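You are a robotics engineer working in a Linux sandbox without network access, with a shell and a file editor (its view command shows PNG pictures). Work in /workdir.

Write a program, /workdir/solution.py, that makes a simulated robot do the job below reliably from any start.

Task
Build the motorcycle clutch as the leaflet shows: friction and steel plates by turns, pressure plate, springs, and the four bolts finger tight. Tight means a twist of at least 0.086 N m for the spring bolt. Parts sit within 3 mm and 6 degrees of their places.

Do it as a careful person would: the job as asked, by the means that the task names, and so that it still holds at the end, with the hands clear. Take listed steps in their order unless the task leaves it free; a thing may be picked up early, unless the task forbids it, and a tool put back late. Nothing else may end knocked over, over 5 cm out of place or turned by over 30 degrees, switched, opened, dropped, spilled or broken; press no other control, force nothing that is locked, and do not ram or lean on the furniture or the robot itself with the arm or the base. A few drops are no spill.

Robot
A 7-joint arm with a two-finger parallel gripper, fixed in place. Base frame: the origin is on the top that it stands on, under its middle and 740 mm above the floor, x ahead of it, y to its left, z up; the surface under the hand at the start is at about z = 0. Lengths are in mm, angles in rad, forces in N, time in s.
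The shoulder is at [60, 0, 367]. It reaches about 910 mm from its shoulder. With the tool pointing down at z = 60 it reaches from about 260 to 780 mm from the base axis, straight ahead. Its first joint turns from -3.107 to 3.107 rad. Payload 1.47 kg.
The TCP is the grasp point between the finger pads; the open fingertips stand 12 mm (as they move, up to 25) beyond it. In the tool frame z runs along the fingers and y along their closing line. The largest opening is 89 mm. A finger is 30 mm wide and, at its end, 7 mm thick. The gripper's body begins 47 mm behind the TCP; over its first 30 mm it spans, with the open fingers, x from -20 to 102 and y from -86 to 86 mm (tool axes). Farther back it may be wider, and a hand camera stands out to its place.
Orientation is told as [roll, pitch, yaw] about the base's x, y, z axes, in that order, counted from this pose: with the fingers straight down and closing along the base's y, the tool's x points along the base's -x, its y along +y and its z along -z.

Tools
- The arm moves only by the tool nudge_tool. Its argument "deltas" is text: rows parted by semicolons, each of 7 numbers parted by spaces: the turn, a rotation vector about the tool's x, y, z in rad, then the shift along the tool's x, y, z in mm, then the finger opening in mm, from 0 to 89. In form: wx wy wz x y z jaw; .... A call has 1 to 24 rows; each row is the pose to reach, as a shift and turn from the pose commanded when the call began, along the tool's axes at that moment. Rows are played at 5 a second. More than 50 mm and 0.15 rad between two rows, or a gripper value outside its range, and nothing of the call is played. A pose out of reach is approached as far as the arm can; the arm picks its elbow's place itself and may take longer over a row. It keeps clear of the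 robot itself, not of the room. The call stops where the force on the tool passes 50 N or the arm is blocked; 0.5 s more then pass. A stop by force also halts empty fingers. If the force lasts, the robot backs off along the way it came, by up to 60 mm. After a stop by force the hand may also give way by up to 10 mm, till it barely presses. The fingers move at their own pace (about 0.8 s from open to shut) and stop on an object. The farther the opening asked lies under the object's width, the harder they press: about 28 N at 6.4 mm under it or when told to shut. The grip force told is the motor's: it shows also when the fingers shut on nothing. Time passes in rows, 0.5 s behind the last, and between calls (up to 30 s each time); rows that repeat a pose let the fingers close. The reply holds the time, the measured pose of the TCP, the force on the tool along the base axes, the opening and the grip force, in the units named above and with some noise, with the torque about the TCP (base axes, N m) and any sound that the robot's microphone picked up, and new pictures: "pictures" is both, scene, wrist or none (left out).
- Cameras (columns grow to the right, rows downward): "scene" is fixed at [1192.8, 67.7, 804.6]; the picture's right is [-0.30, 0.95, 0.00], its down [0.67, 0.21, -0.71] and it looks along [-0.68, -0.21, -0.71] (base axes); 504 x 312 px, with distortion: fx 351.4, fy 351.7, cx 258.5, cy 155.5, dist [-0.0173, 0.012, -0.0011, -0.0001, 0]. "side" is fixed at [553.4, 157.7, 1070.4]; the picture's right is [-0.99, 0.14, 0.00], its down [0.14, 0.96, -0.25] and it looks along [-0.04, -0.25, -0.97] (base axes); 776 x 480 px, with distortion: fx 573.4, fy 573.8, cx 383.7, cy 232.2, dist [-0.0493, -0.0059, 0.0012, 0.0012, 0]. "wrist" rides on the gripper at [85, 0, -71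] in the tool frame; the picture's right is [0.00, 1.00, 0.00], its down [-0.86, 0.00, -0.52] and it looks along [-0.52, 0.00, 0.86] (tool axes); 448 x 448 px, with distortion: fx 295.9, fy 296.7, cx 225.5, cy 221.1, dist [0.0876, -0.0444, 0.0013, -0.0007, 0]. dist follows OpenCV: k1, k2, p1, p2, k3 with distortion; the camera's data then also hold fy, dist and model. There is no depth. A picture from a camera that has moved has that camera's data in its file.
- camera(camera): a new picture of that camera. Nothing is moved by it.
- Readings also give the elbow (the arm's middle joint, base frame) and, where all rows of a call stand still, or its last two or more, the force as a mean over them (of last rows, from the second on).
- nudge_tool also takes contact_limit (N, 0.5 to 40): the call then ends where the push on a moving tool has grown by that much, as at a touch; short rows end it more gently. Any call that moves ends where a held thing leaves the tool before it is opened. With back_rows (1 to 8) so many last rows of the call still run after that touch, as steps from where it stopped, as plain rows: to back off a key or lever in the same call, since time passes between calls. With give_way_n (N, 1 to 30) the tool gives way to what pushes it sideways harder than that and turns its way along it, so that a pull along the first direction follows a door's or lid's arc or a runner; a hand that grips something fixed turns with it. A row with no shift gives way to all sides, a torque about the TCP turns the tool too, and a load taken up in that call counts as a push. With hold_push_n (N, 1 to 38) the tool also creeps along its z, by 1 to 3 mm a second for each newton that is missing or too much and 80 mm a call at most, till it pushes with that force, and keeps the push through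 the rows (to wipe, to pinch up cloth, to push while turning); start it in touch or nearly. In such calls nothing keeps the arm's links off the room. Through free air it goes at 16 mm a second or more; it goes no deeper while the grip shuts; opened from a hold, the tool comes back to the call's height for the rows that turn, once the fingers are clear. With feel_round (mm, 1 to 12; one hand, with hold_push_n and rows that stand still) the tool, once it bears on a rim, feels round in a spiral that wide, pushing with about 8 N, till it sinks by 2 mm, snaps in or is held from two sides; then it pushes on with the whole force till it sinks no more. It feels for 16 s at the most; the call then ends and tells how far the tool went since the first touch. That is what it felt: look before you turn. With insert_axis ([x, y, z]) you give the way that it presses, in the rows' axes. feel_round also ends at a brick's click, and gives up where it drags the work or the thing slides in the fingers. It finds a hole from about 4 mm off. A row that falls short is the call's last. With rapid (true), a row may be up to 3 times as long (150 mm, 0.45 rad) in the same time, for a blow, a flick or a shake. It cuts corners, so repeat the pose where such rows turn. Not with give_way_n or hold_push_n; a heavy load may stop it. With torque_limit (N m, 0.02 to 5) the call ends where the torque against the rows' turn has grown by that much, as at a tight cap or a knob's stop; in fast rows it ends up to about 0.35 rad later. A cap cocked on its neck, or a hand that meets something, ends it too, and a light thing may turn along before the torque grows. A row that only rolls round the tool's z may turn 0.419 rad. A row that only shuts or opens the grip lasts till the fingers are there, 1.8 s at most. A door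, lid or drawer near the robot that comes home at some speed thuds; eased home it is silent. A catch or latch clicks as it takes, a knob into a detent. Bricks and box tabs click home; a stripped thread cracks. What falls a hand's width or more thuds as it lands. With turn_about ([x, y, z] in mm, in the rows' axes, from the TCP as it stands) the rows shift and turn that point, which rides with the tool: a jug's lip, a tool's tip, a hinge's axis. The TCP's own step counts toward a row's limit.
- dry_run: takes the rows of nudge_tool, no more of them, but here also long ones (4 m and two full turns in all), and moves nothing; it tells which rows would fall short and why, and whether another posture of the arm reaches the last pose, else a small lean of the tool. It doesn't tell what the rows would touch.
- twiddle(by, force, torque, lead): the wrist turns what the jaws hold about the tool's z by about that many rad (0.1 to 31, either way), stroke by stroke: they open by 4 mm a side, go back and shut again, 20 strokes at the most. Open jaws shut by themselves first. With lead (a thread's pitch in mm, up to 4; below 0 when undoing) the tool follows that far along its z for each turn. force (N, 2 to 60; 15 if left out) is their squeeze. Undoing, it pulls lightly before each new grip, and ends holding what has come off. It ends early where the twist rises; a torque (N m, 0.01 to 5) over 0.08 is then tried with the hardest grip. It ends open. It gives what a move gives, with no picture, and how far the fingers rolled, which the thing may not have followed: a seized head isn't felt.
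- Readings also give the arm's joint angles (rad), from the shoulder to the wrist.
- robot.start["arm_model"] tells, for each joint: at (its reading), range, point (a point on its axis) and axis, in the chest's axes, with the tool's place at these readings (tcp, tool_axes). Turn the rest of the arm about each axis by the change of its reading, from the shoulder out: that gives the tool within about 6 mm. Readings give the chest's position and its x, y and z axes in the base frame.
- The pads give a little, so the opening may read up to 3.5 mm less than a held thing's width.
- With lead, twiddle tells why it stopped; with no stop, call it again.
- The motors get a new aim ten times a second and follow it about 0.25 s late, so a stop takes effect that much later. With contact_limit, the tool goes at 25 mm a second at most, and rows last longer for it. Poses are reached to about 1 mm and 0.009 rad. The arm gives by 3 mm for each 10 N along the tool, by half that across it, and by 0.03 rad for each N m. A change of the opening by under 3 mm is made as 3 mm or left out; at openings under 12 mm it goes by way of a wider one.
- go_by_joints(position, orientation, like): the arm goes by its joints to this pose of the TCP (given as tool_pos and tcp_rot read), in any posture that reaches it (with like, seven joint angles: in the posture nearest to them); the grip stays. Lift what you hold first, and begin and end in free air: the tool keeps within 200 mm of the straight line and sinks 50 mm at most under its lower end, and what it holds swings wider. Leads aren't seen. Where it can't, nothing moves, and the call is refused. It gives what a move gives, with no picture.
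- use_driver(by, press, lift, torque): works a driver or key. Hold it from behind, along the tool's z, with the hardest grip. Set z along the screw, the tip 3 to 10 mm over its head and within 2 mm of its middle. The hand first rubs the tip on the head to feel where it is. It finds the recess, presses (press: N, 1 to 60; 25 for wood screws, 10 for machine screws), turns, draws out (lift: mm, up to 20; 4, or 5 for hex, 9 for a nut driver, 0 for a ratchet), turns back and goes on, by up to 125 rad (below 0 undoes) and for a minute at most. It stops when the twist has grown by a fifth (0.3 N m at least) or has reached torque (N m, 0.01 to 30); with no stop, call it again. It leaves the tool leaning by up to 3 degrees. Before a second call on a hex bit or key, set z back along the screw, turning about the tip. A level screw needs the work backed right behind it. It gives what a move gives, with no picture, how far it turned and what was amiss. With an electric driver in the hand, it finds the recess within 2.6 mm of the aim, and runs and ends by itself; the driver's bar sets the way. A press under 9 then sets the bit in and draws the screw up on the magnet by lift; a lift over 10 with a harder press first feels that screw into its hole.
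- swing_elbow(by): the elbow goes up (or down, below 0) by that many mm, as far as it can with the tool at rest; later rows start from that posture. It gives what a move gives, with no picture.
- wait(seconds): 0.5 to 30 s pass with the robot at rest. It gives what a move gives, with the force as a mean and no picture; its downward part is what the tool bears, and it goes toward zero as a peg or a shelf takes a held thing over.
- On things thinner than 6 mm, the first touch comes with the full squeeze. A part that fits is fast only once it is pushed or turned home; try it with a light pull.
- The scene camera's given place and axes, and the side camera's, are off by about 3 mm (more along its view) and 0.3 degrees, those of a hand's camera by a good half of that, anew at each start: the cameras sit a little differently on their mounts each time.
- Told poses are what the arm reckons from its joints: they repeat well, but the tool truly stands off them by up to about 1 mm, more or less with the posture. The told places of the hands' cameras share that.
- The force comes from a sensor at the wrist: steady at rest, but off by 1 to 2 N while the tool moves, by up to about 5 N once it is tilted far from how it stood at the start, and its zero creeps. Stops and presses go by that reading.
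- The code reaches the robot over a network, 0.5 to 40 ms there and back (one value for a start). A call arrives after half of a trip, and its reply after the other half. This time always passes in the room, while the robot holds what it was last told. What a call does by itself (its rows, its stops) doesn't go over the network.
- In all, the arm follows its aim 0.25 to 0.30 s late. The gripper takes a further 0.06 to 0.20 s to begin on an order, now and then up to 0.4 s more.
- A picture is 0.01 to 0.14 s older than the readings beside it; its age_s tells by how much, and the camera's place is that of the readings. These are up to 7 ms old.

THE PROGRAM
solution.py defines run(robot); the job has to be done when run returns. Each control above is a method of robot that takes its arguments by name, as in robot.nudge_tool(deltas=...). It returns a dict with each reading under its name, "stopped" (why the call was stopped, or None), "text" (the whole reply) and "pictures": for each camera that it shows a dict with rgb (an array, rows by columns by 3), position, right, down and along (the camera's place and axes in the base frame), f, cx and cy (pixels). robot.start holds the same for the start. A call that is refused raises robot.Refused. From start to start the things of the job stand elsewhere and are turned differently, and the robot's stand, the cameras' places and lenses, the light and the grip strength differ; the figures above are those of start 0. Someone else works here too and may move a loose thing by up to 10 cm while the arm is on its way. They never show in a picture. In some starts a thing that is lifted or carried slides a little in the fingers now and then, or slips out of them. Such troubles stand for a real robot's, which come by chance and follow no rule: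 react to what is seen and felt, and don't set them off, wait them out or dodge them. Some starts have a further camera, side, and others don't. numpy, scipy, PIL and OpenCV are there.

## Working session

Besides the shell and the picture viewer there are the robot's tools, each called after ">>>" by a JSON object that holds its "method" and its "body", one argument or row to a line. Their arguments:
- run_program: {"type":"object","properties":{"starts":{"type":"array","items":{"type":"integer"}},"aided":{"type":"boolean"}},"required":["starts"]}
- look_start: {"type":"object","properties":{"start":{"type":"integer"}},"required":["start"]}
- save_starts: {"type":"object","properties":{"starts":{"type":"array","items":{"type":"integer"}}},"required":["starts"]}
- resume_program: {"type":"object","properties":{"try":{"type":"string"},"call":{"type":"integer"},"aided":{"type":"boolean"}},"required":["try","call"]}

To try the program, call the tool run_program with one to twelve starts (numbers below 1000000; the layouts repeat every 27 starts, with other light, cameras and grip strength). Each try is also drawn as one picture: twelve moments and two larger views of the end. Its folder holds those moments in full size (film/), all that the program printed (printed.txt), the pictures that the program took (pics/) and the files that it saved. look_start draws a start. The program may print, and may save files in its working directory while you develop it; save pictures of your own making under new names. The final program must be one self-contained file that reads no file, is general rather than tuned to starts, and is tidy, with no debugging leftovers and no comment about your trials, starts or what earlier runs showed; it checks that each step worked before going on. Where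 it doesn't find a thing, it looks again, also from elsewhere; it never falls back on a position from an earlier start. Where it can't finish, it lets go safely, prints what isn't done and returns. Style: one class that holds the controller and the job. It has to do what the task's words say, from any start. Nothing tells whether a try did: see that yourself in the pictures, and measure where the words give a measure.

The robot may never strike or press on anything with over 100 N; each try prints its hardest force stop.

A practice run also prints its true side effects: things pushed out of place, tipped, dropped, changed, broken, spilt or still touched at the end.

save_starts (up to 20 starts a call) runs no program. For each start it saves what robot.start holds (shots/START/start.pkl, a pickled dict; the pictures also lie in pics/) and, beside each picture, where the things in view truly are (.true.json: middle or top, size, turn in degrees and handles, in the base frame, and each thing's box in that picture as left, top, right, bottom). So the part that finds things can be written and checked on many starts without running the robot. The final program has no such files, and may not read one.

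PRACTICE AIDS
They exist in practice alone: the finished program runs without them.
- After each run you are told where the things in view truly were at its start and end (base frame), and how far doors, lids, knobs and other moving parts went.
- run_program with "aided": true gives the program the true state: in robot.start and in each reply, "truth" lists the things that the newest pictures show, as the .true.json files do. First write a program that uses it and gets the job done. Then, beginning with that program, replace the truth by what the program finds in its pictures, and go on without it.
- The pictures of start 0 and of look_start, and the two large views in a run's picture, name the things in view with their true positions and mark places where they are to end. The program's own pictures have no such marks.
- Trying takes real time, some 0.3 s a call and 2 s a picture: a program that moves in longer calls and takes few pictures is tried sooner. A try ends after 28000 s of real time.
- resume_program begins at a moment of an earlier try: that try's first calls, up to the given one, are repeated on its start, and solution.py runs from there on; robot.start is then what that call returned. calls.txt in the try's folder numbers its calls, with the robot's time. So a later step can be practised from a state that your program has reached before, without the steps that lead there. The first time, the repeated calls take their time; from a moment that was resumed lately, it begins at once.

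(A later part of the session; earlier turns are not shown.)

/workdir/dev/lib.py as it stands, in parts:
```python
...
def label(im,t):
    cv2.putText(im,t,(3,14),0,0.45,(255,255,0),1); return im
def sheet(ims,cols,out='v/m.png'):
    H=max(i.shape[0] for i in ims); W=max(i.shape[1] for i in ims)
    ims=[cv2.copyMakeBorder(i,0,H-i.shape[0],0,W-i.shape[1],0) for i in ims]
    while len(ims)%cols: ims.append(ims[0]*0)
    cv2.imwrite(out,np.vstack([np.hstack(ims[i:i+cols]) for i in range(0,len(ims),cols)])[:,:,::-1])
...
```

>>> {"method": "run_program", "body": {
  "starts": [171,172,173,174,175,176,177,178,179,180,181,182]
}}

```text
start 171: the program ran to its end; ended at 1734 s after 818 calls; force stops 0; side effects: none; picture: runs/046_start171/film.png
truly, at the start (base frame, mm): friction plate middle [709.0, -204.0, 18.0], turned 135.0 degrees; steel plate middle [447.0, 58.0, 17.0], turned 135.0 degrees; friction plate middle [595.0, -317.0, 18.0], turned 135.0 degrees; steel plate middle [334.0, -55.0, 17.0], turned 135.0 degrees; friction plate middle [818.0, -313.0, 18.0], turned 135.0 degrees; steel plate middle [335.0, 145.0, 17.0], turned 136.0 degrees; friction plate middle [705.0, -426.0, 18.0], turned 135.0 degrees; pressure plate middle [240.0, 52.0, 18.0], turned 133.0 degrees; clutch spring middle [599.0, -159.0, 11.0], turned -48.0 degrees; clutch spring middle [618.0, -117.0, 17.0], turned 139.0 degrees; clutch spring middle [532.0, -97.0, 11.0], turned 168.0 degrees; clutch spring middle [515.0, -25.0, 17.0], turned 162.0 degrees; spring bolt middle [777.0, -137.0, 11.0], turned -116.0 degrees; spring bolt middle [632.0, -54.0, 14.0], turned 135.0 degrees; spring bolt middle [627.0, 5.0, 11.0], turned 96.0 degrees; spring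 bolt middle [579.0, -30.0, 17.0], turned -39.0 degrees
truly, at the end (base frame, mm): friction plate middle [479.0, -172.0, 51.0], turned 45.0 degrees; steel plate middle [479.0, -172.0, 53.0], turned 45.0 degrees; friction plate middle [479.0, -172.0, 55.0], turned 45.0 degrees; steel plate middle [478.0, -172.0, 58.0], turned 45.0 degrees; friction plate middle [478.0, -172.0, 65.0], turned 45.0 degrees; steel plate middle [478.0, -172.0, 62.0], turned 135.0 degrees; friction plate middle [479.0, -172.0, 60.0], turned -45.0 degrees; pressure plate middle [479.0, -172.0, 78.0], turned 46.0 degrees; clutch spring middle [478.0, -145.0, 86.0], turned -48.0 degrees; clutch spring middle [505.0, -171.0, 86.0], turned 120.0 degrees; clutch spring middle [479.0, -198.0, 86.0], turned 91.0 degrees; clutch spring middle [452.0, -171.0, 86.0], turned 150.0 degrees; spring bolt middle [506.0, -172.0, 97.0], turned -106.0 degrees; spring bolt middle [452.0, -172.0, 97.0], turned -150.0 degrees; spring bolt middle [479.0, -199.0, 97.0], turned 102.0 degrees; spring bolt middle [479.0, -145.0, 97.0], turned -3.0 degrees
Setback: the steel plate slipped out of the fingers.
Setback: the friction plate slipped out of the fingers.
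Setback: the friction plate is not in its seat.
Setback: the bolt slipped out of the fingers.
The clutch is built.

start 172: the program ran to its end; ended at 1577 s after 742 calls; force stops 0; side effects: none; picture: runs/046_start172/film.png
truly, at the start (base frame, mm): friction plate middle [673.0, -239.0, 18.0], turned 135.0 degrees; steel plate middle [412.0, 23.0, 17.0], turned 135.0 degrees; friction plate middle [560.0, -352.0, 18.0], turned 135.0 degrees; steel plate middle [292.0, -84.0, 17.0], turned 131.0 degrees; friction plate middle [783.0, -349.0, 18.0], turned 135.0 degrees; steel plate middle [302.0, 132.0, 17.0], turned 135.0 degrees; friction plate middle [670.0, -462.0, 18.0], turned 135.0 degrees; pressure plate middle [216.0, 30.0, 18.0], turned 137.0 degrees; clutch spring middle [568.0, -195.0, 8.0], turned -32.0 degrees; clutch spring middle [558.0, -96.0, 17.0], turned -104.0 degrees; clutch spring middle [521.0, -158.0, 11.0], turned -143.0 degrees; clutch spring middle [464.0, -88.0, 8.0], turned -48.0 degrees; spring bolt middle [666.0, -117.0, 11.0], turned 166.0 degrees; spring bolt middle [641.0, -90.0, 11.0], turned 149.0 degrees; spring bolt middle [590.0, -6.0, 11.0], turned -66.0 degrees; spring bolt middle [526.0, -18.0, 14.0], turned 135.0 degrees
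truly, at the end (base frame, mm): friction plate middle [444.0, -207.0, 51.0], turned 45.0 degrees; steel plate middle [444.0, -207.0, 53.0], turned 45.0 degrees; friction plate middle [444.0, -207.0, 55.0], turned 45.0 degrees; steel plate middle [443.0, -208.0, 58.0], turned 45.0 degrees; friction plate middle [443.0, -207.0, 65.0], turned 46.0 degrees; steel plate middle [444.0, -207.0, 62.0], turned 45.0 degrees; friction plate middle [444.0, -207.0, 60.0], turned 45.0 degrees; pressure plate middle [444.0, -207.0, 78.0], turned 135.0 degrees; clutch spring middle [444.0, -235.0, 86.0], turned 32.0 degrees; clutch spring middle [471.0, -207.0, 86.0], turned -137.0 degrees; clutch spring middle [444.0, -180.0, 86.0], turned 149.0 degrees; clutch spring middle [416.0, -208.0, 86.0], turned 170.0 degrees; spring bolt middle [470.0, -207.0, 97.0], turned 136.0 degrees; spring bolt middle [443.0, -180.0, 97.0], turned 173.0 degrees; spring bolt middle [443.0, -234.0, 97.0], turned -66.0 degrees; spring bolt middle [416.0, -207.0, 97.0], turned -167.0 degrees
The clutch is built.

start 173: the program ran to its end; ended at 1597 s after 739 calls; force stops 0; side effects: none; picture: runs/046_start173/film.png
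truly, at the start (base frame, mm): friction plate middle [695.0, 257.0, 18.0], turned 180.0 degrees; steel plate middle [324.0, 241.0, 17.0], turned -180.0 degrees; friction plate middle [695.0, 97.0, 18.0], turned 180.0 degrees; steel plate middle [325.0, 97.0, 17.0], turned 180.0 degrees; friction plate middle [850.0, 257.0, 18.0], turned 180.0 degrees; steel plate middle [190.0, 260.0, 17.0], turned 179.0 degrees; friction plate middle [850.0, 97.0, 18.0], turned 180.0 degrees; pressure plate middle [190.0, 83.0, 18.0], turned -180.0 degrees; clutch spring middle [588.0, 215.0, 8.0], turned -173.0 degrees; clutch spring middle [539.0, 226.0, 11.0], turned -134.0 degrees; clutch spring middle [498.0, 201.0, 11.0], turned 66.0 degrees; clutch spring middle [458.0, 210.0, 8.0], turned -1.0 degrees; spring bolt middle [652.0, 355.0, 11.0], turned 20.0 degrees; spring bolt middle [535.0, 309.0, 14.0], turned 180.0 degrees; spring bolt middle [485.0, 309.0, 14.0], turned 180.0 degrees; spring bolt middle [435.0, 309.0, 14.0], turned 180.0 degrees
truly, at the end (base frame, mm): friction plate middle [510.0, 117.0, 51.0], turned 90.0 degrees; steel plate middle [510.0, 116.0, 53.0], turned -179.0 degrees; friction plate middle [510.0, 117.0, 55.0], turned 90.0 degrees; steel plate middle [510.0, 116.0, 58.0], turned 90.0 degrees; friction plate middle [509.0, 116.0, 65.0], turned 90.0 degrees; steel plate middle [510.0, 116.0, 62.0], turned 90.0 degrees; friction plate middle [510.0, 117.0, 60.0], turned 90.0 degrees; pressure plate middle [510.0, 117.0, 78.0], turned 180.0 degrees; clutch spring middle [529.0, 98.0, 86.0], turned -72.0 degrees; clutch spring middle [491.0, 137.0, 86.0], turned -145.0 degrees; clutch spring middle [529.0, 136.0, 86.0], turned -11.0 degrees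; clutch spring middle [491.0, 98.0, 86.0], turned -130.0 degrees; spring bolt middle [529.0, 136.0, 97.0], turned -2.0 degrees; spring bolt middle [491.0, 136.0, 97.0], turned -133.0 degrees; spring bolt middle [491.0, 98.0, 97.0], turned -110.0 degrees; spring bolt middle [529.0, 98.0, 97.0], turned -134.0 degrees
The clutch is built.

start 174: the program ran to its end; ended at 1585 s after 792 calls; force stops 0; side effects: none; picture: runs/046_start174/film.png
truly, at the start (base frame, mm): friction plate middle [705.0, -200.0, 18.0], turned 139.0 degrees; steel plate middle [446.0, 65.0, 17.0], turned 135.0 degrees; friction plate middle [594.0, -317.0, 18.0], turned 134.0 degrees; steel plate middle [334.0, -55.0, 17.0], turned 135.0 degrees; friction plate middle [818.0, -313.0, 18.0], turned 135.0 degrees; steel plate middle [337.0, 168.0, 17.0], turned 135.0 degrees; friction plate middle [705.0, -426.0, 18.0], turned 135.0 degrees; pressure plate middle [239.0, 50.0, 18.0], turned 134.0 degrees; clutch spring middle [604.0, -141.0, 11.0], turned -63.0 degrees; clutch spring middle [552.0, -105.0, 11.0], turned 18.0 degrees; clutch spring middle [584.0, -85.0, 17.0], turned 128.0 degrees; clutch spring middle [478.0, -19.0, 17.0], turned 123.0 degrees; spring bolt middle [668.0, -89.0, 14.0], turned 135.0 degrees; spring bolt middle [662.0, -24.0, 11.0], turned 114.0 degrees; spring bolt middle [616.0, 18.0, 11.0], turned -10.0 degrees; spring bolt middle [573.0, 53.0, 11.0], turned -21.0 degrees
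truly, at the end (base frame, mm): friction plate middle [479.0, -172.0, 51.0], turned 45.0 degrees; steel plate middle [478.0, -172.0, 53.0], turned 45.0 degrees; friction plate middle [479.0, -172.0, 55.0], turned 45.0 degrees; steel plate middle [478.0, -172.0, 58.0], turned 46.0 degrees; friction plate middle [479.0, -172.0, 65.0], turned 45.0 degrees; steel plate middle [480.0, -172.0, 62.0], turned 45.0 degrees; friction plate middle [479.0, -172.0, 60.0], turned 46.0 degrees; pressure plate middle [479.0, -172.0, 78.0], turned 135.0 degrees; clutch spring middle [452.0, -172.0, 86.0], turned -39.0 degrees; clutch spring middle [479.0, -145.0, 86.0], turned -14.0 degrees; clutch spring middle [479.0, -199.0, 86.0], turned 114.0 degrees; clutch spring middle [506.0, -172.0, 86.0], turned 150.0 degrees; spring bolt middle [452.0, -172.0, 97.0], turned -167.0 degrees; spring bolt middle [479.0, -199.0, 97.0], turned 102.0 degrees; spring bolt middle [506.0, -172.0, 97.0], turned 8.0 degrees; spring bolt middle [479.0, -145.0, 97.0], turned -2.0 degrees
Setback: the pressure plate has moved.
The clutch is built.

start 175: the program ran to its end; ended at 1550 s after 729 calls; force stops 0; side effects: none; picture: runs/046_start175/film.png
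truly, at the start (base frame, mm): friction plate middle [695.0, 257.0, 18.0], turned 180.0 degrees; steel plate middle [322.0, 251.0, 17.0], turned 178.0 degrees; friction plate middle [695.0, 97.0, 18.0], turned 180.0 degrees; steel plate middle [325.0, 97.0, 17.0], turned 180.0 degrees; friction plate middle [850.0, 257.0, 18.0], turned 180.0 degrees; steel plate middle [170.0, 257.0, 17.0], turned 180.0 degrees; friction plate middle [850.0, 97.0, 18.0], turned 180.0 degrees; pressure plate middle [183.0, 125.0, 18.0], turned 175.0 degrees; clutch spring middle [572.0, 276.0, 17.0], turned -102.0 degrees; clutch spring middle [520.0, 218.0, 11.0], turned 85.0 degrees; clutch spring middle [474.0, 250.0, 17.0], turned -16.0 degrees; clutch spring middle [440.0, 277.0, 17.0], turned 85.0 degrees; spring bolt middle [585.0, 309.0, 14.0], turned 180.0 degrees; spring bolt middle [535.0, 309.0, 14.0], turned 180.0 degrees; spring bolt middle [461.0, 345.0, 11.0], turned 83.0 degrees; spring bolt middle [393.0, 351.0, 11.0], turned 153.0 degrees
truly, at the end (base frame, mm): friction plate middle [510.0, 117.0, 51.0], turned 90.0 degrees; steel plate middle [510.0, 117.0, 53.0], turned 90.0 degrees; friction plate middle [510.0, 117.0, 55.0], turned 90.0 degrees; steel plate middle [510.0, 116.0, 58.0], turned 90.0 degrees; friction plate middle [510.0, 117.0, 65.0], turned 90.0 degrees; steel plate middle [510.0, 118.0, 62.0], turned 89.0 degrees; friction plate middle [509.0, 117.0, 60.0], turned 90.0 degrees; pressure plate middle [510.0, 117.0, 78.0], turned -180.0 degrees; clutch spring middle [530.0, 136.0, 86.0], turned -58.0 degrees; clutch spring middle [491.0, 136.0, 86.0], turned 41.0 degrees; clutch spring middle [530.0, 98.0, 86.0], turned -28.0 degrees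; clutch spring middle [491.0, 98.0, 86.0], turned 41.0 degrees; spring bolt middle [529.0, 98.0, 97.0], turned -144.0 degrees; spring bolt middle [491.0, 98.0, 97.0], turned -120.0 degrees; spring bolt middle [491.0, 136.0, 97.0], turned 107.0 degrees; spring bolt middle [529.0, 136.0, 97.0], turned 117.0 degrees
Setback: the pressure plate has moved.
The clutch is built.

start 176: the program ran to its end; ended at 3645 s after 1274 calls; force stops 0; side effects: none; picture: runs/046_start176/film.png
truly, at the start (base frame, mm): friction plate middle [695.0, 257.0, 18.0], turned -180.0 degrees; steel plate middle [330.0, 237.0, 17.0], turned 179.0 degrees; friction plate middle [700.0, 96.0, 18.0], turned -177.0 degrees; steel plate middle [325.0, 97.0, 17.0], turned -180.0 degrees; friction plate middle [850.0, 257.0, 18.0], turned -180.0 degrees; steel plate middle [170.0, 257.0, 17.0], turned -180.0 degrees; friction plate middle [850.0, 97.0, 18.0], turned -180.0 degrees; pressure plate middle [187.0, 115.0, 18.0], turned 175.0 degrees; clutch spring middle [592.0, 221.0, 11.0], turned -125.0 degrees; clutch spring middle [475.0, 200.0, 11.0], turned -51.0 degrees; clutch spring middle [522.0, 254.0, 17.0], turned -174.0 degrees; clutch spring middle [431.0, 241.0, 17.0], turned -85.0 degrees; spring bolt middle [612.0, 356.0, 11.0], turned 170.0 degrees; spring bolt middle [528.0, 351.0, 11.0], turned -89.0 degrees; spring bolt middle [485.0, 309.0, 14.0], turned -180.0 degrees; spring bolt middle [484.0, 348.0, 11.0], turned 124.0 degrees
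truly, at the end (base frame, mm): friction plate middle [511.0, 117.0, 51.0], turned 90.0 degrees; steel plate middle [510.0, 116.0, 53.0], turned 180.0 degrees; friction plate middle [509.0, 117.0, 65.0], turned -135.0 degrees; steel plate middle [509.0, 116.0, 58.0], turned 90.0 degrees; friction plate middle [510.0, 117.0, 60.0], turned 90.0 degrees; steel plate middle [510.0, 117.0, 62.0], turned 90.0 degrees; friction plate middle [511.0, 117.0, 55.0], turned 90.0 degrees; pressure plate middle [510.0, 117.0, 78.0], turned 180.0 degrees; clutch spring middle [529.0, 97.0, 86.0], turned -131.0 degrees; clutch spring middle [529.0, 136.0, 86.0], turned -136.0 degrees; clutch spring middle [491.0, 97.0, 86.0], turned 169.0 degrees; clutch spring middle [491.0, 136.0, 86.0], turned 13.0 degrees; spring bolt middle [491.0, 136.0, 97.0], turned -146.0 degrees; spring bolt middle [529.0, 98.0, 97.0], turned -77.0 degrees; spring bolt middle [491.0, 98.0, 97.0], turned -92.0 degrees; spring bolt middle [529.0, 136.0, 97.0], turned 63.0 degrees
Setback: the friction plate slipped out of the fingers.
Setback: no friction plate is to be seen.
Setback: no friction plate is to be seen.
Setback: the friction plate slipped out of the fingers.
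Setback: the spring slipped out of the fingers.
The clutch is built.

start 177: the program ran to its end; ended at 1585 s after 744 calls; force stops 0; side effects: none; picture: runs/046_start177/film.png
truly, at the start (base frame, mm): friction plate middle [695.0, 257.0, 18.0], turned -180.0 degrees; steel plate middle [325.0, 257.0, 17.0], turned -180.0 degrees; friction plate middle [695.0, 97.0, 18.0], turned -180.0 degrees; steel plate middle [325.0, 97.0, 17.0], turned -180.0 degrees; friction plate middle [850.0, 257.0, 18.0], turned -180.0 degrees; steel plate middle [170.0, 257.0, 17.0], turned -180.0 degrees; friction plate middle [850.0, 97.0, 18.0], turned -180.0 degrees; pressure plate middle [188.0, 93.0, 18.0], turned 178.0 degrees; clutch spring middle [495.0, 223.0, 11.0], turned -145.0 degrees; clutch spring middle [535.0, 261.0, 17.0], turned -180.0 degrees; clutch spring middle [485.0, 261.0, 17.0], turned -180.0 degrees; clutch spring middle [454.0, 212.0, 8.0], turned -173.0 degrees; spring bolt middle [550.0, 361.0, 11.0], turned -126.0 degrees; spring bolt middle [535.0, 309.0, 14.0], turned -180.0 degrees; spring bolt middle [485.0, 309.0, 14.0], turned -180.0 degrees; spring bolt middle [449.0, 356.0, 11.0], turned -1.0 degrees
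truly, at the end (base frame, mm): friction plate middle [509.0, 117.0, 51.0], turned 90.0 degrees; steel plate middle [510.0, 117.0, 53.0], turned 89.0 degrees; friction plate middle [510.0, 117.0, 55.0], turned 90.0 degrees; steel plate middle [509.0, 116.0, 58.0], turned 90.0 degrees; friction plate middle [510.0, 117.0, 65.0], turned 90.0 degrees; steel plate middle [510.0, 117.0, 62.0], turned 91.0 degrees; friction plate middle [510.0, 117.0, 60.0], turned 91.0 degrees; pressure plate middle [510.0, 117.0, 78.0], turned -180.0 degrees; clutch spring middle [490.0, 136.0, 86.0], turned 163.0 degrees; clutch spring middle [529.0, 136.0, 86.0], turned 175.0 degrees; clutch spring middle [530.0, 98.0, 86.0], turned 168.0 degrees; clutch spring middle [491.0, 98.0, 86.0], turned 84.0 degrees; spring bolt middle [529.0, 136.0, 97.0], turned -145.0 degrees; spring bolt middle [529.0, 98.0, 97.0], turned -146.0 degrees; spring bolt middle [491.0, 98.0, 97.0], turned -112.0 degrees; spring bolt middle [491.0, 136.0, 97.0], turned 16.0 degrees
The clutch is built.

start 178: the program ran to its end; ended at 1510 s after 590 calls; force stops 0; side effects: none; picture: runs/046_start178/film.png
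truly, at the start (base frame, mm): friction plate middle [695.0, 257.0, 18.0], turned -180.0 degrees; steel plate middle [325.0, 257.0, 17.0], turned -180.0 degrees; friction plate middle [695.0, 97.0, 18.0], turned -180.0 degrees; steel plate middle [327.0, 97.0, 17.0], turned 179.0 degrees; friction plate middle [850.0, 257.0, 18.0], turned -180.0 degrees; steel plate middle [184.0, 256.0, 17.0], turned -177.0 degrees; friction plate middle [850.0, 97.0, 18.0], turned -180.0 degrees; pressure plate middle [185.0, 100.0, 18.0], turned -178.0 degrees; clutch spring middle [578.0, 204.0, 11.0], turned -69.0 degrees; clutch spring middle [568.0, 241.0, 17.0], turned 103.0 degrees; clutch spring middle [469.0, 270.0, 17.0], turned 61.0 degrees; clutch spring middle [417.0, 249.0, 17.0], turned 14.0 degrees; spring bolt middle [585.0, 309.0, 14.0], turned -180.0 degrees; spring bolt middle [546.0, 340.0, 11.0], turned -58.0 degrees; spring bolt middle [485.0, 309.0, 14.0], turned -180.0 degrees; spring bolt middle [348.0, 355.0, 11.0], turned 115.0 degrees
truly, at the end (base frame, mm): friction plate middle [510.0, 117.0, 51.0], turned 90.0 degrees; steel plate middle [469.0, 158.0, 60.0], turned 110.0 degrees; friction plate middle [250.0, 257.0, 18.0], turned -127.0 degrees; steel plate middle [512.0, 115.0, 74.0], turned 88.0 degrees; friction plate middle [850.0, 257.0, 18.0], turned -180.0 degrees; steel plate middle [513.0, 114.0, 75.0], turned 88.0 degrees; friction plate middle [513.0, 114.0, 77.0], turned -92.0 degrees; pressure plate middle [185.0, 100.0, 18.0], turned -178.0 degrees; clutch spring middle [578.0, 204.0, 11.0], turned -69.0 degrees; clutch spring middle [568.0, 241.0, 17.0], turned 103.0 degrees; clutch spring middle [469.0, 270.0, 17.0], turned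 61.0 degrees; clutch spring middle [417.0, 249.0, 17.0], turned 14.0 degrees; spring bolt middle [585.0, 309.0, 14.0], turned -180.0 degrees; spring bolt middle [546.0, 340.0, 11.0], turned -58.0 degrees; spring bolt middle [485.0, 309.0, 14.0], turned -180.0 degrees; spring bolt middle [348.0, 355.0, 11.0], turned 115.0 degrees
Setback: the steel plate slipped out of the fingers.
Setback: there is no way to take the steel plate.
Setback: the steel plate is not in its seat.
Setback: the friction plate slipped out of the fingers.
Setback: a move fell short: stopped in row 2: the force on the tool changed by as much as was asked; the commanded pose now lies on the row's line, as far along as the tool got.
Setback: a move fell short: stopped in row 2: the force on the tool changed by as much as was asked; the commanded pose now lies on the row's line, as far along as the tool got.
Setback: the friction plate has to be taken anew.
Setback: a move fell short: stopped in row 4: the force on the tool changed by as much as was asked; the commanded pose now lies on the row's line, as far along as the tool got.
Setback: a move fell short: stopped in row 3: the force on the tool changed by as much as was asked; the commanded pose now lies on the row's line, as far along as the tool got.
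Setback: the friction plate has to be taken anew.
Setback: the friction plate slipped out of the fingers.
Setback: a move fell short: stopped in row 4: the force on the tool changed by as much as was asked; the commanded pose now lies on the row's line, as far along as the tool got.
Setback: a move fell short: stopped in row 3: the force on the tool changed by as much as was asked; the commanded pose now lies on the row's line, as far along as the tool got.
Setback: the friction plate has to be taken anew.
Setback: the friction plate is not in its seat.
Not fitted: friction plate, steel plate, friction plate, steel plate, friction plate, pressure plate, spring, spring, spring, spring, bolt, bolt, bolt, bolt

start 179: the program ran to its end; ended at 1576 s after 735 calls; force stops 0; side effects: none; picture: runs/046_start179/film.png
truly, at the start (base frame, mm): friction plate middle [673.0, -168.0, 18.0], turned 135.0 degrees; steel plate middle [412.0, 93.0, 17.0], turned 135.0 degrees; friction plate middle [560.0, -281.0, 18.0], turned 135.0 degrees; steel plate middle [298.0, -20.0, 17.0], turned 135.0 degrees; friction plate middle [783.0, -278.0, 18.0], turned 135.0 degrees; steel plate middle [309.0, 187.0, 17.0], turned 132.0 degrees; friction plate middle [670.0, -391.0, 18.0], turned 135.0 degrees; pressure plate middle [216.0, 81.0, 18.0], turned 135.0 degrees; clutch spring middle [558.0, -134.0, 8.0], turned -86.0 degrees; clutch spring middle [573.0, -71.0, 17.0], turned 119.0 degrees; clutch spring middle [520.0, -60.0, 11.0], turned -39.0 degrees; clutch spring middle [507.0, -6.0, 17.0], turned -154.0 degrees; spring bolt middle [632.0, -54.0, 14.0], turned 135.0 degrees; spring bolt middle [597.0, -18.0, 14.0], turned 135.0 degrees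; spring bolt middle [561.0, 17.0, 14.0], turned 135.0 degrees; spring bolt middle [560.0, 71.0, 11.0], turned -109.0 degrees
truly, at the end (base frame, mm): friction plate middle [443.0, -137.0, 51.0], turned 45.0 degrees; steel plate middle [444.0, -136.0, 53.0], turned 45.0 degrees; friction plate middle [444.0, -136.0, 55.0], turned 45.0 degrees; steel plate middle [443.0, -137.0, 58.0], turned 46.0 degrees; friction plate middle [444.0, -136.0, 65.0], turned 46.0 degrees; steel plate middle [444.0, -136.0, 62.0], turned 45.0 degrees; friction plate middle [444.0, -136.0, 60.0], turned 45.0 degrees; pressure plate middle [443.0, -136.0, 78.0], turned 45.0 degrees; clutch spring middle [417.0, -137.0, 86.0], turned -154.0 degrees; clutch spring middle [443.0, -163.0, 86.0], turned 147.0 degrees; clutch spring middle [444.0, -110.0, 86.0], turned -51.0 degrees; clutch spring middle [471.0, -136.0, 86.0], turned -158.0 degrees; spring bolt middle [443.0, -163.0, 97.0], turned 154.0 degrees; spring bolt middle [443.0, -109.0, 97.0], turned 171.0 degrees; spring bolt middle [416.0, -136.0, 97.0], turned -145.0 degrees; spring bolt middle [470.0, -136.0, 97.0], turned 174.0 degrees
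The clutch is built.

start 180: the program ran to its end; ended at 1533 s after 737 calls; force stops 0; side effects: none; picture: runs/046_start180/film.png
truly, at the start (base frame, mm): friction plate middle [695.0, 257.0, 18.0], turned 180.0 degrees; steel plate middle [311.0, 240.0, 17.0], turned 176.0 degrees; friction plate middle [695.0, 97.0, 18.0], turned 180.0 degrees; steel plate middle [325.0, 97.0, 17.0], turned 180.0 degrees; friction plate middle [850.0, 257.0, 18.0], turned 180.0 degrees; steel plate middle [170.0, 257.0, 17.0], turned 180.0 degrees; friction plate middle [850.0, 97.0, 18.0], turned 180.0 degrees; pressure plate middle [184.0, 93.0, 18.0], turned 176.0 degrees; clutch spring middle [585.0, 261.0, 17.0], turned 180.0 degrees; clutch spring middle [456.0, 251.0, 17.0], turned 178.0 degrees; clutch spring middle [430.0, 209.0, 11.0], turned -118.0 degrees; clutch spring middle [420.0, 273.0, 17.0], turned 164.0 degrees; spring bolt middle [585.0, 309.0, 14.0], turned 180.0 degrees; spring bolt middle [541.0, 355.0, 11.0], turned 100.0 degrees; spring bolt middle [461.0, 339.0, 11.0], turned 58.0 degrees; spring bolt middle [284.0, 351.0, 11.0], turned -105.0 degrees
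truly, at the end (base frame, mm): friction plate middle [510.0, 117.0, 51.0], turned 90.0 degrees; steel plate middle [510.0, 117.0, 53.0], turned 180.0 degrees; friction plate middle [510.0, 116.0, 55.0], turned 90.0 degrees; steel plate middle [510.0, 116.0, 58.0], turned 90.0 degrees; friction plate middle [510.0, 116.0, 65.0], turned 90.0 degrees; steel plate middle [510.0, 117.0, 62.0], turned 90.0 degrees; friction plate middle [509.0, 117.0, 60.0], turned 90.0 degrees; pressure plate middle [510.0, 117.0, 78.0], turned -180.0 degrees; clutch spring middle [529.0, 136.0, 86.0], turned 174.0 degrees; clutch spring middle [529.0, 98.0, 86.0], turned -164.0 degrees; clutch spring middle [491.0, 98.0, 86.0], turned -108.0 degrees; clutch spring middle [491.0, 136.0, 86.0], turned 149.0 degrees; spring bolt middle [491.0, 98.0, 97.0], turned -103.0 degrees; spring bolt middle [491.0, 136.0, 97.0], turned 147.0 degrees; spring bolt middle [529.0, 98.0, 97.0], turned 102.0 degrees; spring bolt middle [529.0, 136.0, 97.0], turned -133.0 degrees
The clutch is built.

start 181: the program ran to its end; ended at 1528 s after 718 calls; force stops 0; side effects: none; picture: runs/046_start181/film.png
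truly, at the start (base frame, mm): friction plate middle [709.0, -204.0, 18.0], turned 135.0 degrees; steel plate middle [432.0, 71.0, 17.0], turned 139.0 degrees; friction plate middle [595.0, -317.0, 18.0], turned 135.0 degrees; steel plate middle [334.0, -55.0, 17.0], turned 135.0 degrees; friction plate middle [818.0, -313.0, 18.0], turned 135.0 degrees; steel plate middle [337.0, 168.0, 17.0], turned 135.0 degrees; friction plate middle [705.0, -426.0, 18.0], turned 135.0 degrees; pressure plate middle [243.0, 62.0, 18.0], turned 139.0 degrees; clutch spring middle [588.0, -190.0, 11.0], turned -11.0 degrees; clutch spring middle [548.0, -101.0, 11.0], turned -16.0 degrees; clutch spring middle [546.0, -43.0, 17.0], turned 148.0 degrees; clutch spring middle [433.0, -88.0, 11.0], turned 141.0 degrees; spring bolt middle [685.0, -62.0, 11.0], turned 95.0 degrees; spring bolt middle [632.0, -54.0, 14.0], turned 135.0 degrees; spring bolt middle [597.0, -18.0, 14.0], turned 135.0 degrees; spring bolt middle [561.0, 17.0, 14.0], turned 135.0 degrees
truly, at the end (base frame, mm): friction plate middle [479.0, -171.0, 51.0], turned 45.0 degrees; steel plate middle [478.0, -172.0, 53.0], turned 45.0 degrees; friction plate middle [478.0, -172.0, 55.0], turned 45.0 degrees; steel plate middle [478.0, -172.0, 58.0], turned 45.0 degrees; friction plate middle [478.0, -172.0, 65.0], turned 45.0 degrees; steel plate middle [478.0, -172.0, 62.0], turned 45.0 degrees; friction plate middle [478.0, -172.0, 60.0], turned 45.0 degrees; pressure plate middle [479.0, -172.0, 78.0], turned 135.0 degrees; clutch spring middle [505.0, -172.0, 86.0], turned -15.0 degrees; clutch spring middle [452.0, -172.0, 86.0], turned -63.0 degrees; clutch spring middle [479.0, -144.0, 86.0],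 turned 147.0 degrees; clutch spring middle [479.0, -199.0, 86.0], turned -7.0 degrees; spring bolt middle [506.0, -172.0, 97.0], turned 81.0 degrees; spring bolt middle [479.0, -145.0, 97.0], turned 169.0 degrees; spring bolt middle [452.0, -172.0, 97.0], turned -128.0 degrees; spring bolt middle [479.0, -199.0, 97.0], turned 179.0 degrees
The clutch is built.

start 182: the program ran to its end; ended at 1623 s after 773 calls; force stops 0; side effects: none; picture: runs/046_start182/film.png
truly, at the start (base frame, mm): friction plate middle [708.0, -133.0, 18.0], turned 135.0 degrees; steel plate middle [438.0, 137.0, 17.0], turned 137.0 degrees; friction plate middle [595.0, -246.0, 18.0], turned 135.0 degrees; steel plate middle [316.0, 33.0, 17.0], turned 129.0 degrees; friction plate middle [818.0, -243.0, 18.0], turned 135.0 degrees; steel plate middle [342.0, 232.0, 17.0], turned 135.0 degrees; friction plate middle [705.0, -356.0, 18.0], turned 135.0 degrees; pressure plate middle [228.0, 133.0, 18.0], turned 134.0 degrees; clutch spring middle [615.0, -37.0, 17.0], turned 128.0 degrees; clutch spring middle [589.0, -64.0, 11.0], turned 160.0 degrees; clutch spring middle [546.0, 17.0, 17.0], turned 131.0 degrees; clutch spring middle [502.0, 57.0, 17.0], turned 144.0 degrees; spring bolt middle [713.0, -6.0, 9.0], turned -49.0 degrees; spring bolt middle [600.0, 4.0, 17.0], turned -113.0 degrees; spring bolt middle [610.0, 83.0, 11.0], turned 71.0 degrees; spring bolt middle [510.0, 190.0, 11.0], turned -26.0 degrees
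truly, at the end (base frame, mm): friction plate middle [478.0, -102.0, 51.0], turned 45.0 degrees; steel plate middle [479.0, -101.0, 53.0], turned 43.0 degrees; friction plate middle [478.0, -102.0, 55.0], turned 45.0 degrees; steel plate middle [478.0, -101.0, 58.0], turned 46.0 degrees; friction plate middle [479.0, -101.0, 65.0], turned 45.0 degrees; steel plate middle [479.0, -101.0, 62.0], turned 46.0 degrees; friction plate middle [479.0, -101.0, 60.0], turned 44.0 degrees; pressure plate middle [479.0, -101.0, 78.0], turned 45.0 degrees; clutch spring middle [451.0, -101.0, 86.0], turned 129.0 degrees; clutch spring middle [479.0, -128.0, 86.0], turned 144.0 degrees; clutch spring middle [478.0, -74.0, 86.0], turned 124.0 degrees; clutch spring middle [505.0, -101.0, 86.0], turned 132.0 degrees; spring bolt middle [479.0, -128.0, 97.0], turned 145.0 degrees; spring bolt middle [452.0, -101.0, 97.0], turned -1.0 degrees; spring bolt middle [479.0, -74.0, 97.0], turned 128.0 degrees; spring bolt middle [506.0, -101.0, 97.0], turned -27.0 degrees
Setback: the bolt has to be taken anew.
The clutch is built.
```

View /workdir/runs/046_start178/film.png

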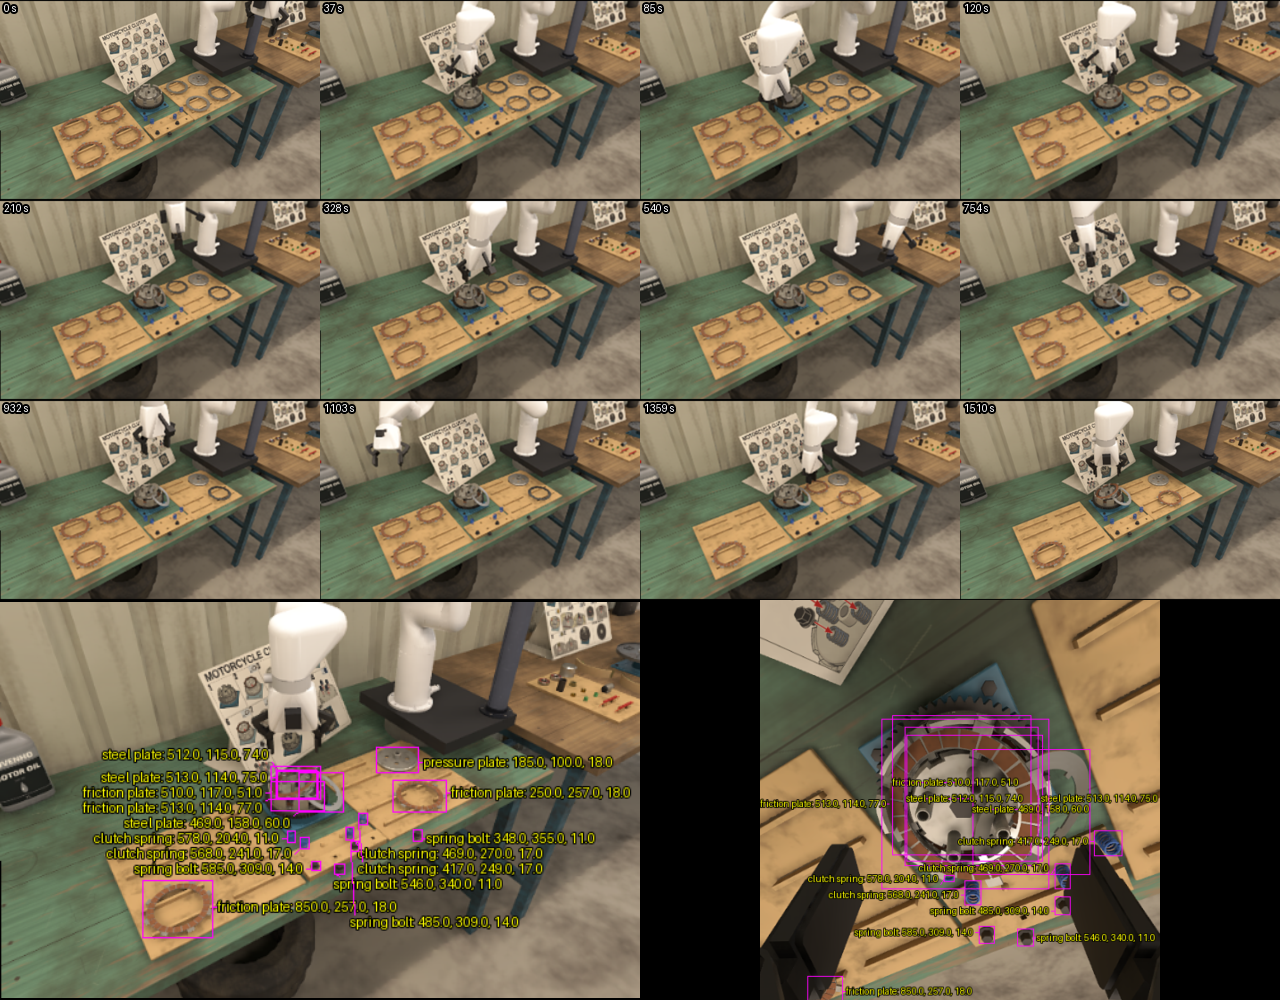

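```bash
cd /workdir; ls runs/046_start178 runs/046_start178/pics | head -100 | tr '\n' ' '; echo; sed -n 1,5p runs/046_start178/calls.txt | cut -c1-300; cat dev/lib.py; cat dev/lg
```

```text
runs/046_start178: calls.txt film film.png pics printed.txt solution.py  runs/046_start178/pics: 000_scene.json 000_scene.png 000_side.json 000_side.png 000_wrist.json 000_wrist.png 004_wrist.json 004_wrist.png 007_wrist.json 007_wrist.png 008_wrist.json 008_wrist.png 011_wrist.json 011_wrist.png 013_wrist.json 013_wrist.png 015_wrist.json 015_wrist.png 026_wrist.json 026_wrist.png 029_wrist.json 029_wrist.png 033_wrist.json 033_wrist.png 036_wrist.json 036_wrist.png 039_wrist.json 039_wrist.png 041_wrist.json 041_wrist.png 044_wrist.json 044_wrist.png 047_wrist.json 047_wrist.png 050_wrist.json 050_wrist.png 053_wrist.json 053_wrist.png 056_wrist.json 056_wrist.png 061_wrist.json 061_wrist.png 063_wrist.json 063_wrist.png 069_wrist.json 069_wrist.png 074_wrist.json 074_wrist.png 077_wrist.json 077_wrist.png 095_wrist.json 095_wrist.png 097_wrist.json 097_wrist.png 102_wrist.json 102_wrist.png 105_wrist.json 105_wrist.png 115_wrist.json 115_wrist.png 122_wrist.json 122_wrist.png 124_wrist.json 124_wrist.png 127_wrist.json 127_wrist.png 129_wrist.json 129_wrist.png 132_wrist.json 132_wrist.png 134_wrist.json 134_wrist.png 137_wrist.json 137_wrist.png 139_wrist.json 139_wrist.png 142_wrist.json 142_wrist.png 144_wrist.json 144_wrist.png 147_wrist.json 147_wrist.png 149_wrist.json 149_wrist.png 152_wrist.json 152_wrist.png 154_wrist.json 154_wrist.png 157_wrist.json 157_wrist.png 159_wrist.json 
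1 0.8 s nudge_tool
2 1.6 s swing_elbow
3 4.5 s go_by_joints
4 5.3 s nudge_tool
5 7.6 s go_by_joints
import glob, pickle, json, os, time
src=''.join(open(f).read() for f in sorted(glob.glob('/workdir/src/*.py')))
exec(compile(src,'src','exec'))
np.set_printoptions(precision=2,suppress=True,linewidth=170)
def pose_of(d):
    T=np.eye(4); T[:3,:3]=d['R']; T[:3,3]=d['p']; return T
def old_view(f,mount=np.zeros(6),white=np.ones(3)):
    d=pickle.load(open(f,'rb')); v=make_view(d['pic'],pose_of(d),d.get('jaw',89),mount,white); v.d=d; return v
def draw(view,parts,size=None,sc=3,others=(),layer=None):
    im=np.clip(view.rgb if layer is None else np.dstack([view.layers[layer]*2.5]*3),0,255).astype(np.uint8)
    im=(im*(0.6+0.4*view.free[...,None])).astype(np.uint8)
    im=cv2.resize(im,None,fx=sc,fy=sc,interpolation=cv2.INTER_CUBIC)
    for p in parts:
        e=visible_edges(p,view,others)
        if len(e):
            for u in edge_pixels(view,p.pose,e)[0]: cv2.circle(im,tuple(np.round((u+.5)*sc-.5).astype(int)),1 if sc>1.5 else 0,(255,0,0),-1)
    if size:
        c=project(view,parts[0].pose[:3,3]+(70*Z if parts[0].kind is BASKET else 0))*sc
        im=cv2.getRectSubPix(im,(int(size*sc),int(size*sc)),tuple(np.clip(c,0,447*sc).tolist()))
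    return im
def label(im,t):
    cv2.putText(im,t,(3,14),0,0.45,(255,255,0),1); return im
def sheet(ims,cols,out='v/m.png'):
    H=max(i.shape[0] for i in ims); W=max(i.shape[1] for i in ims)
    ims=[cv2.copyMakeBorder(i,0,H-i.shape[0],0,W-i.shape[1],0) for i in ims]
    while len(ims)%cols: ims.append(ims[0]*0)
    cv2.imwrite(out,np.vstack([np.hstack(ims[i:i+cols]) for i in range(0,len(ims),cols)])[:,:,::-1])
def truth(s):
    T={}
    for f in glob.glob(f'/workdir/shots/{s%27}/pics/*.true.json'):
        for t in json.load(open(f))['things']: T[(t['name'],tuple(t['centre']))]=t
    return list(T.values())
STARTS=[1,3,4,5,8,10,13,17,20,22,23,26]
def residuals(part,views,groups,others=(),reach=2):
    """mean signed residual (mm, along the in-plane outward normal of the edge) per group"""
    out={}
    for v in views:
        e=visible_edges(part,v,others)
        if len(e)<5: continue
        px,n=edge_pixels(v,part.pose,e); q,w=nearest_edges(v.layers[part.kind.layer],px,n,reach)
        r=((q-px)*n).sum(1)
        for name,(sel,dirn) in groups.items():
            k=sel(e)&(w>.5); d=dirn(e)
            g=((project(v,carry(part.pose,e[:,:3]+d*.1))-px)*n).sum(1)*10
            k&=abs(g)>0.6*abs(g).max()
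            out.setdefault(name,[]).extend((r[k]/g[k]).tolist())
    return out
rad=lambda e: e[:,:3]*[1,1,0]/norm(e[:,:2],axis=1,keepdims=True)
rr=lambda e: norm(e[:,:2],axis=1)
def report(R):
    for k,v in R.items():
        if len(v): print('%-10s n=%4d q25 %.2f med %.2f q75 %.2f'%(k,len(v),*np.percentile(v,[25,50,75])))
KINDS={k.name:k for k in (BASKET,FRICTION,STEEL,PRESSURE,SPRING,BOLT,STAND,RACKS,GROUND,LEAFLET,WALL)}
KINDS["leaflet and the wall behind it"]=KINDS["wall"]=WALL
def load_state(f):
    b=ClutchBuilder.__new__(ClutchBuilder); vars(b).update(pickle.load(open(f,'rb')))
    for t in b.fixed+b.fitted+b.loose+getattr(b,'phantoms',[])+getattr(b,'todo',[])+[b.bench]+([b.held] if b.held else []): t.kind=KINDS[t.kind.name]
    b.racks=[t for t in b.fixed if t.kind is RACKS][0]
    return b
def load_view(f):
    d=pickle.load(open(f,'rb')); v=make_view(d['pic'],d['hand'],d['jaw'],d['mount'],d['white']); v.d=d
    v.things=[thing(KINDS[n],p) for n,p in d['things']]; v.held=d['held'] and thing(KINDS[d['held'][0]],d['hand']@d['held'][1]); return v
def F(x):
    if isinstance(x,np.ndarray): return '<%.1f %.1f %.1f|y%.0f t%.1f>' % (*x[:3, 3], np.degrees(heading(x[:3, 1])) - 90, np.degrees(tilt(x)))
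    return '%s%sq%.2f' % (x.kind.name[:3], F(x.pose), x.quality)
#!/bin/sh
# print log of run N (prefix), cut
cat /workdir/runs/$1*/log.txt | grep -v '^  File\|^    [a-z~^]' | cut -c1-${2:-230}
```

```bash
cd /workdir; ls runs/046_start178/pics | grep png | sed 's/_wrist.png//' | tr '\n' ' '; echo; sed -n 105,125p runs/046_start178/calls.txt | tr '\n' ';'; cat runs/046_start178/pics/122_wrist.json; python3 - <<'E'
exec(open('/workdir/dev/lib.py').read())
ims=[]
for n in (105,115,122,124,127,129,132,134):
    im=cv2.imread(f'runs/046_start178/pics/{n:03d}_wrist.png')[:,:,::-1].copy(); ims.append(label(im,str(n)))
sheet(ims,4)
E
```

```text
000_scene.png 000_side.png 000 004 007 008 011 013 015 026 029 033 036 039 041 044 047 050 053 056 061 063 069 074 077 095 097 102 105 115 122 124 127 129 132 134 137 139 142 144 147 149 152 154 157 159 161 164 166 168 171 173 176 178 180 183 185 187 190 192 194 196 199 201 203 205 208 210 212 214 217 219 221 224 226 228 231 233 235 239 241 250 255 257 270 272 274 277 279 281 284 286 288 290 293 295 297 299 301 304 306 308 310 312 315 317 319 321 323 325 328 330 332 334 336 338 340 343 345 347 349 351 353 356 358 360 362 364 367 369 371 373 375 377 379 382 384 386 388 390 392 394 397 399 401 403 405 407 409 413 415 423 428 430 439 441 445 447 455 461 464 466 469 475 477 484 488 490 494 496 509 513 515 523 527 529 531 535 537 539 550 554 557 565 570 572 574 578 580 585 589 591 593 597 599 601 613 617 619 625 629 631 644 646 649 
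105 209.9 s go_by_joints;106 210.6 s nudge_tool;107 216.0 s go_by_joints;108 216.7 s nudge_tool;109 233.7 s go_by_joints;110 234.4 s nudge_tool;111 237.5 s go_by_joints;112 238.3 s nudge_tool;113 252.8 s go_by_joints;114 253.6 s nudge_tool;115 258.6 s go_by_joints;116 259.4 s nudge_tool;117 275.0 s go_by_joints;118 275.7 s nudge_tool;119 277.9 s go_by_joints;120 278.6 s nudge_tool;121 291.6 s go_by_joints;122 292.4 s nudge_tool;123 297.1 s go_by_joints;124 297.8 s nudge_tool;125 309.9 s go_by_joints;{"position": [591.0, 249.7, 329.5], "right": [0.4989, -0.8667, -0.0001], "down": [-0.7813, -0.4498, 0.4328], "along": [-0.3751, -0.2157, -0.9015], "f": 295.9, "cx": 225.5, "cy": 221.1, "fy": 296.7, "dist": [0.0876, -0.0444, 0.0013, -0.0007, 0], "model": "radial", "age_s": 0.018}
```

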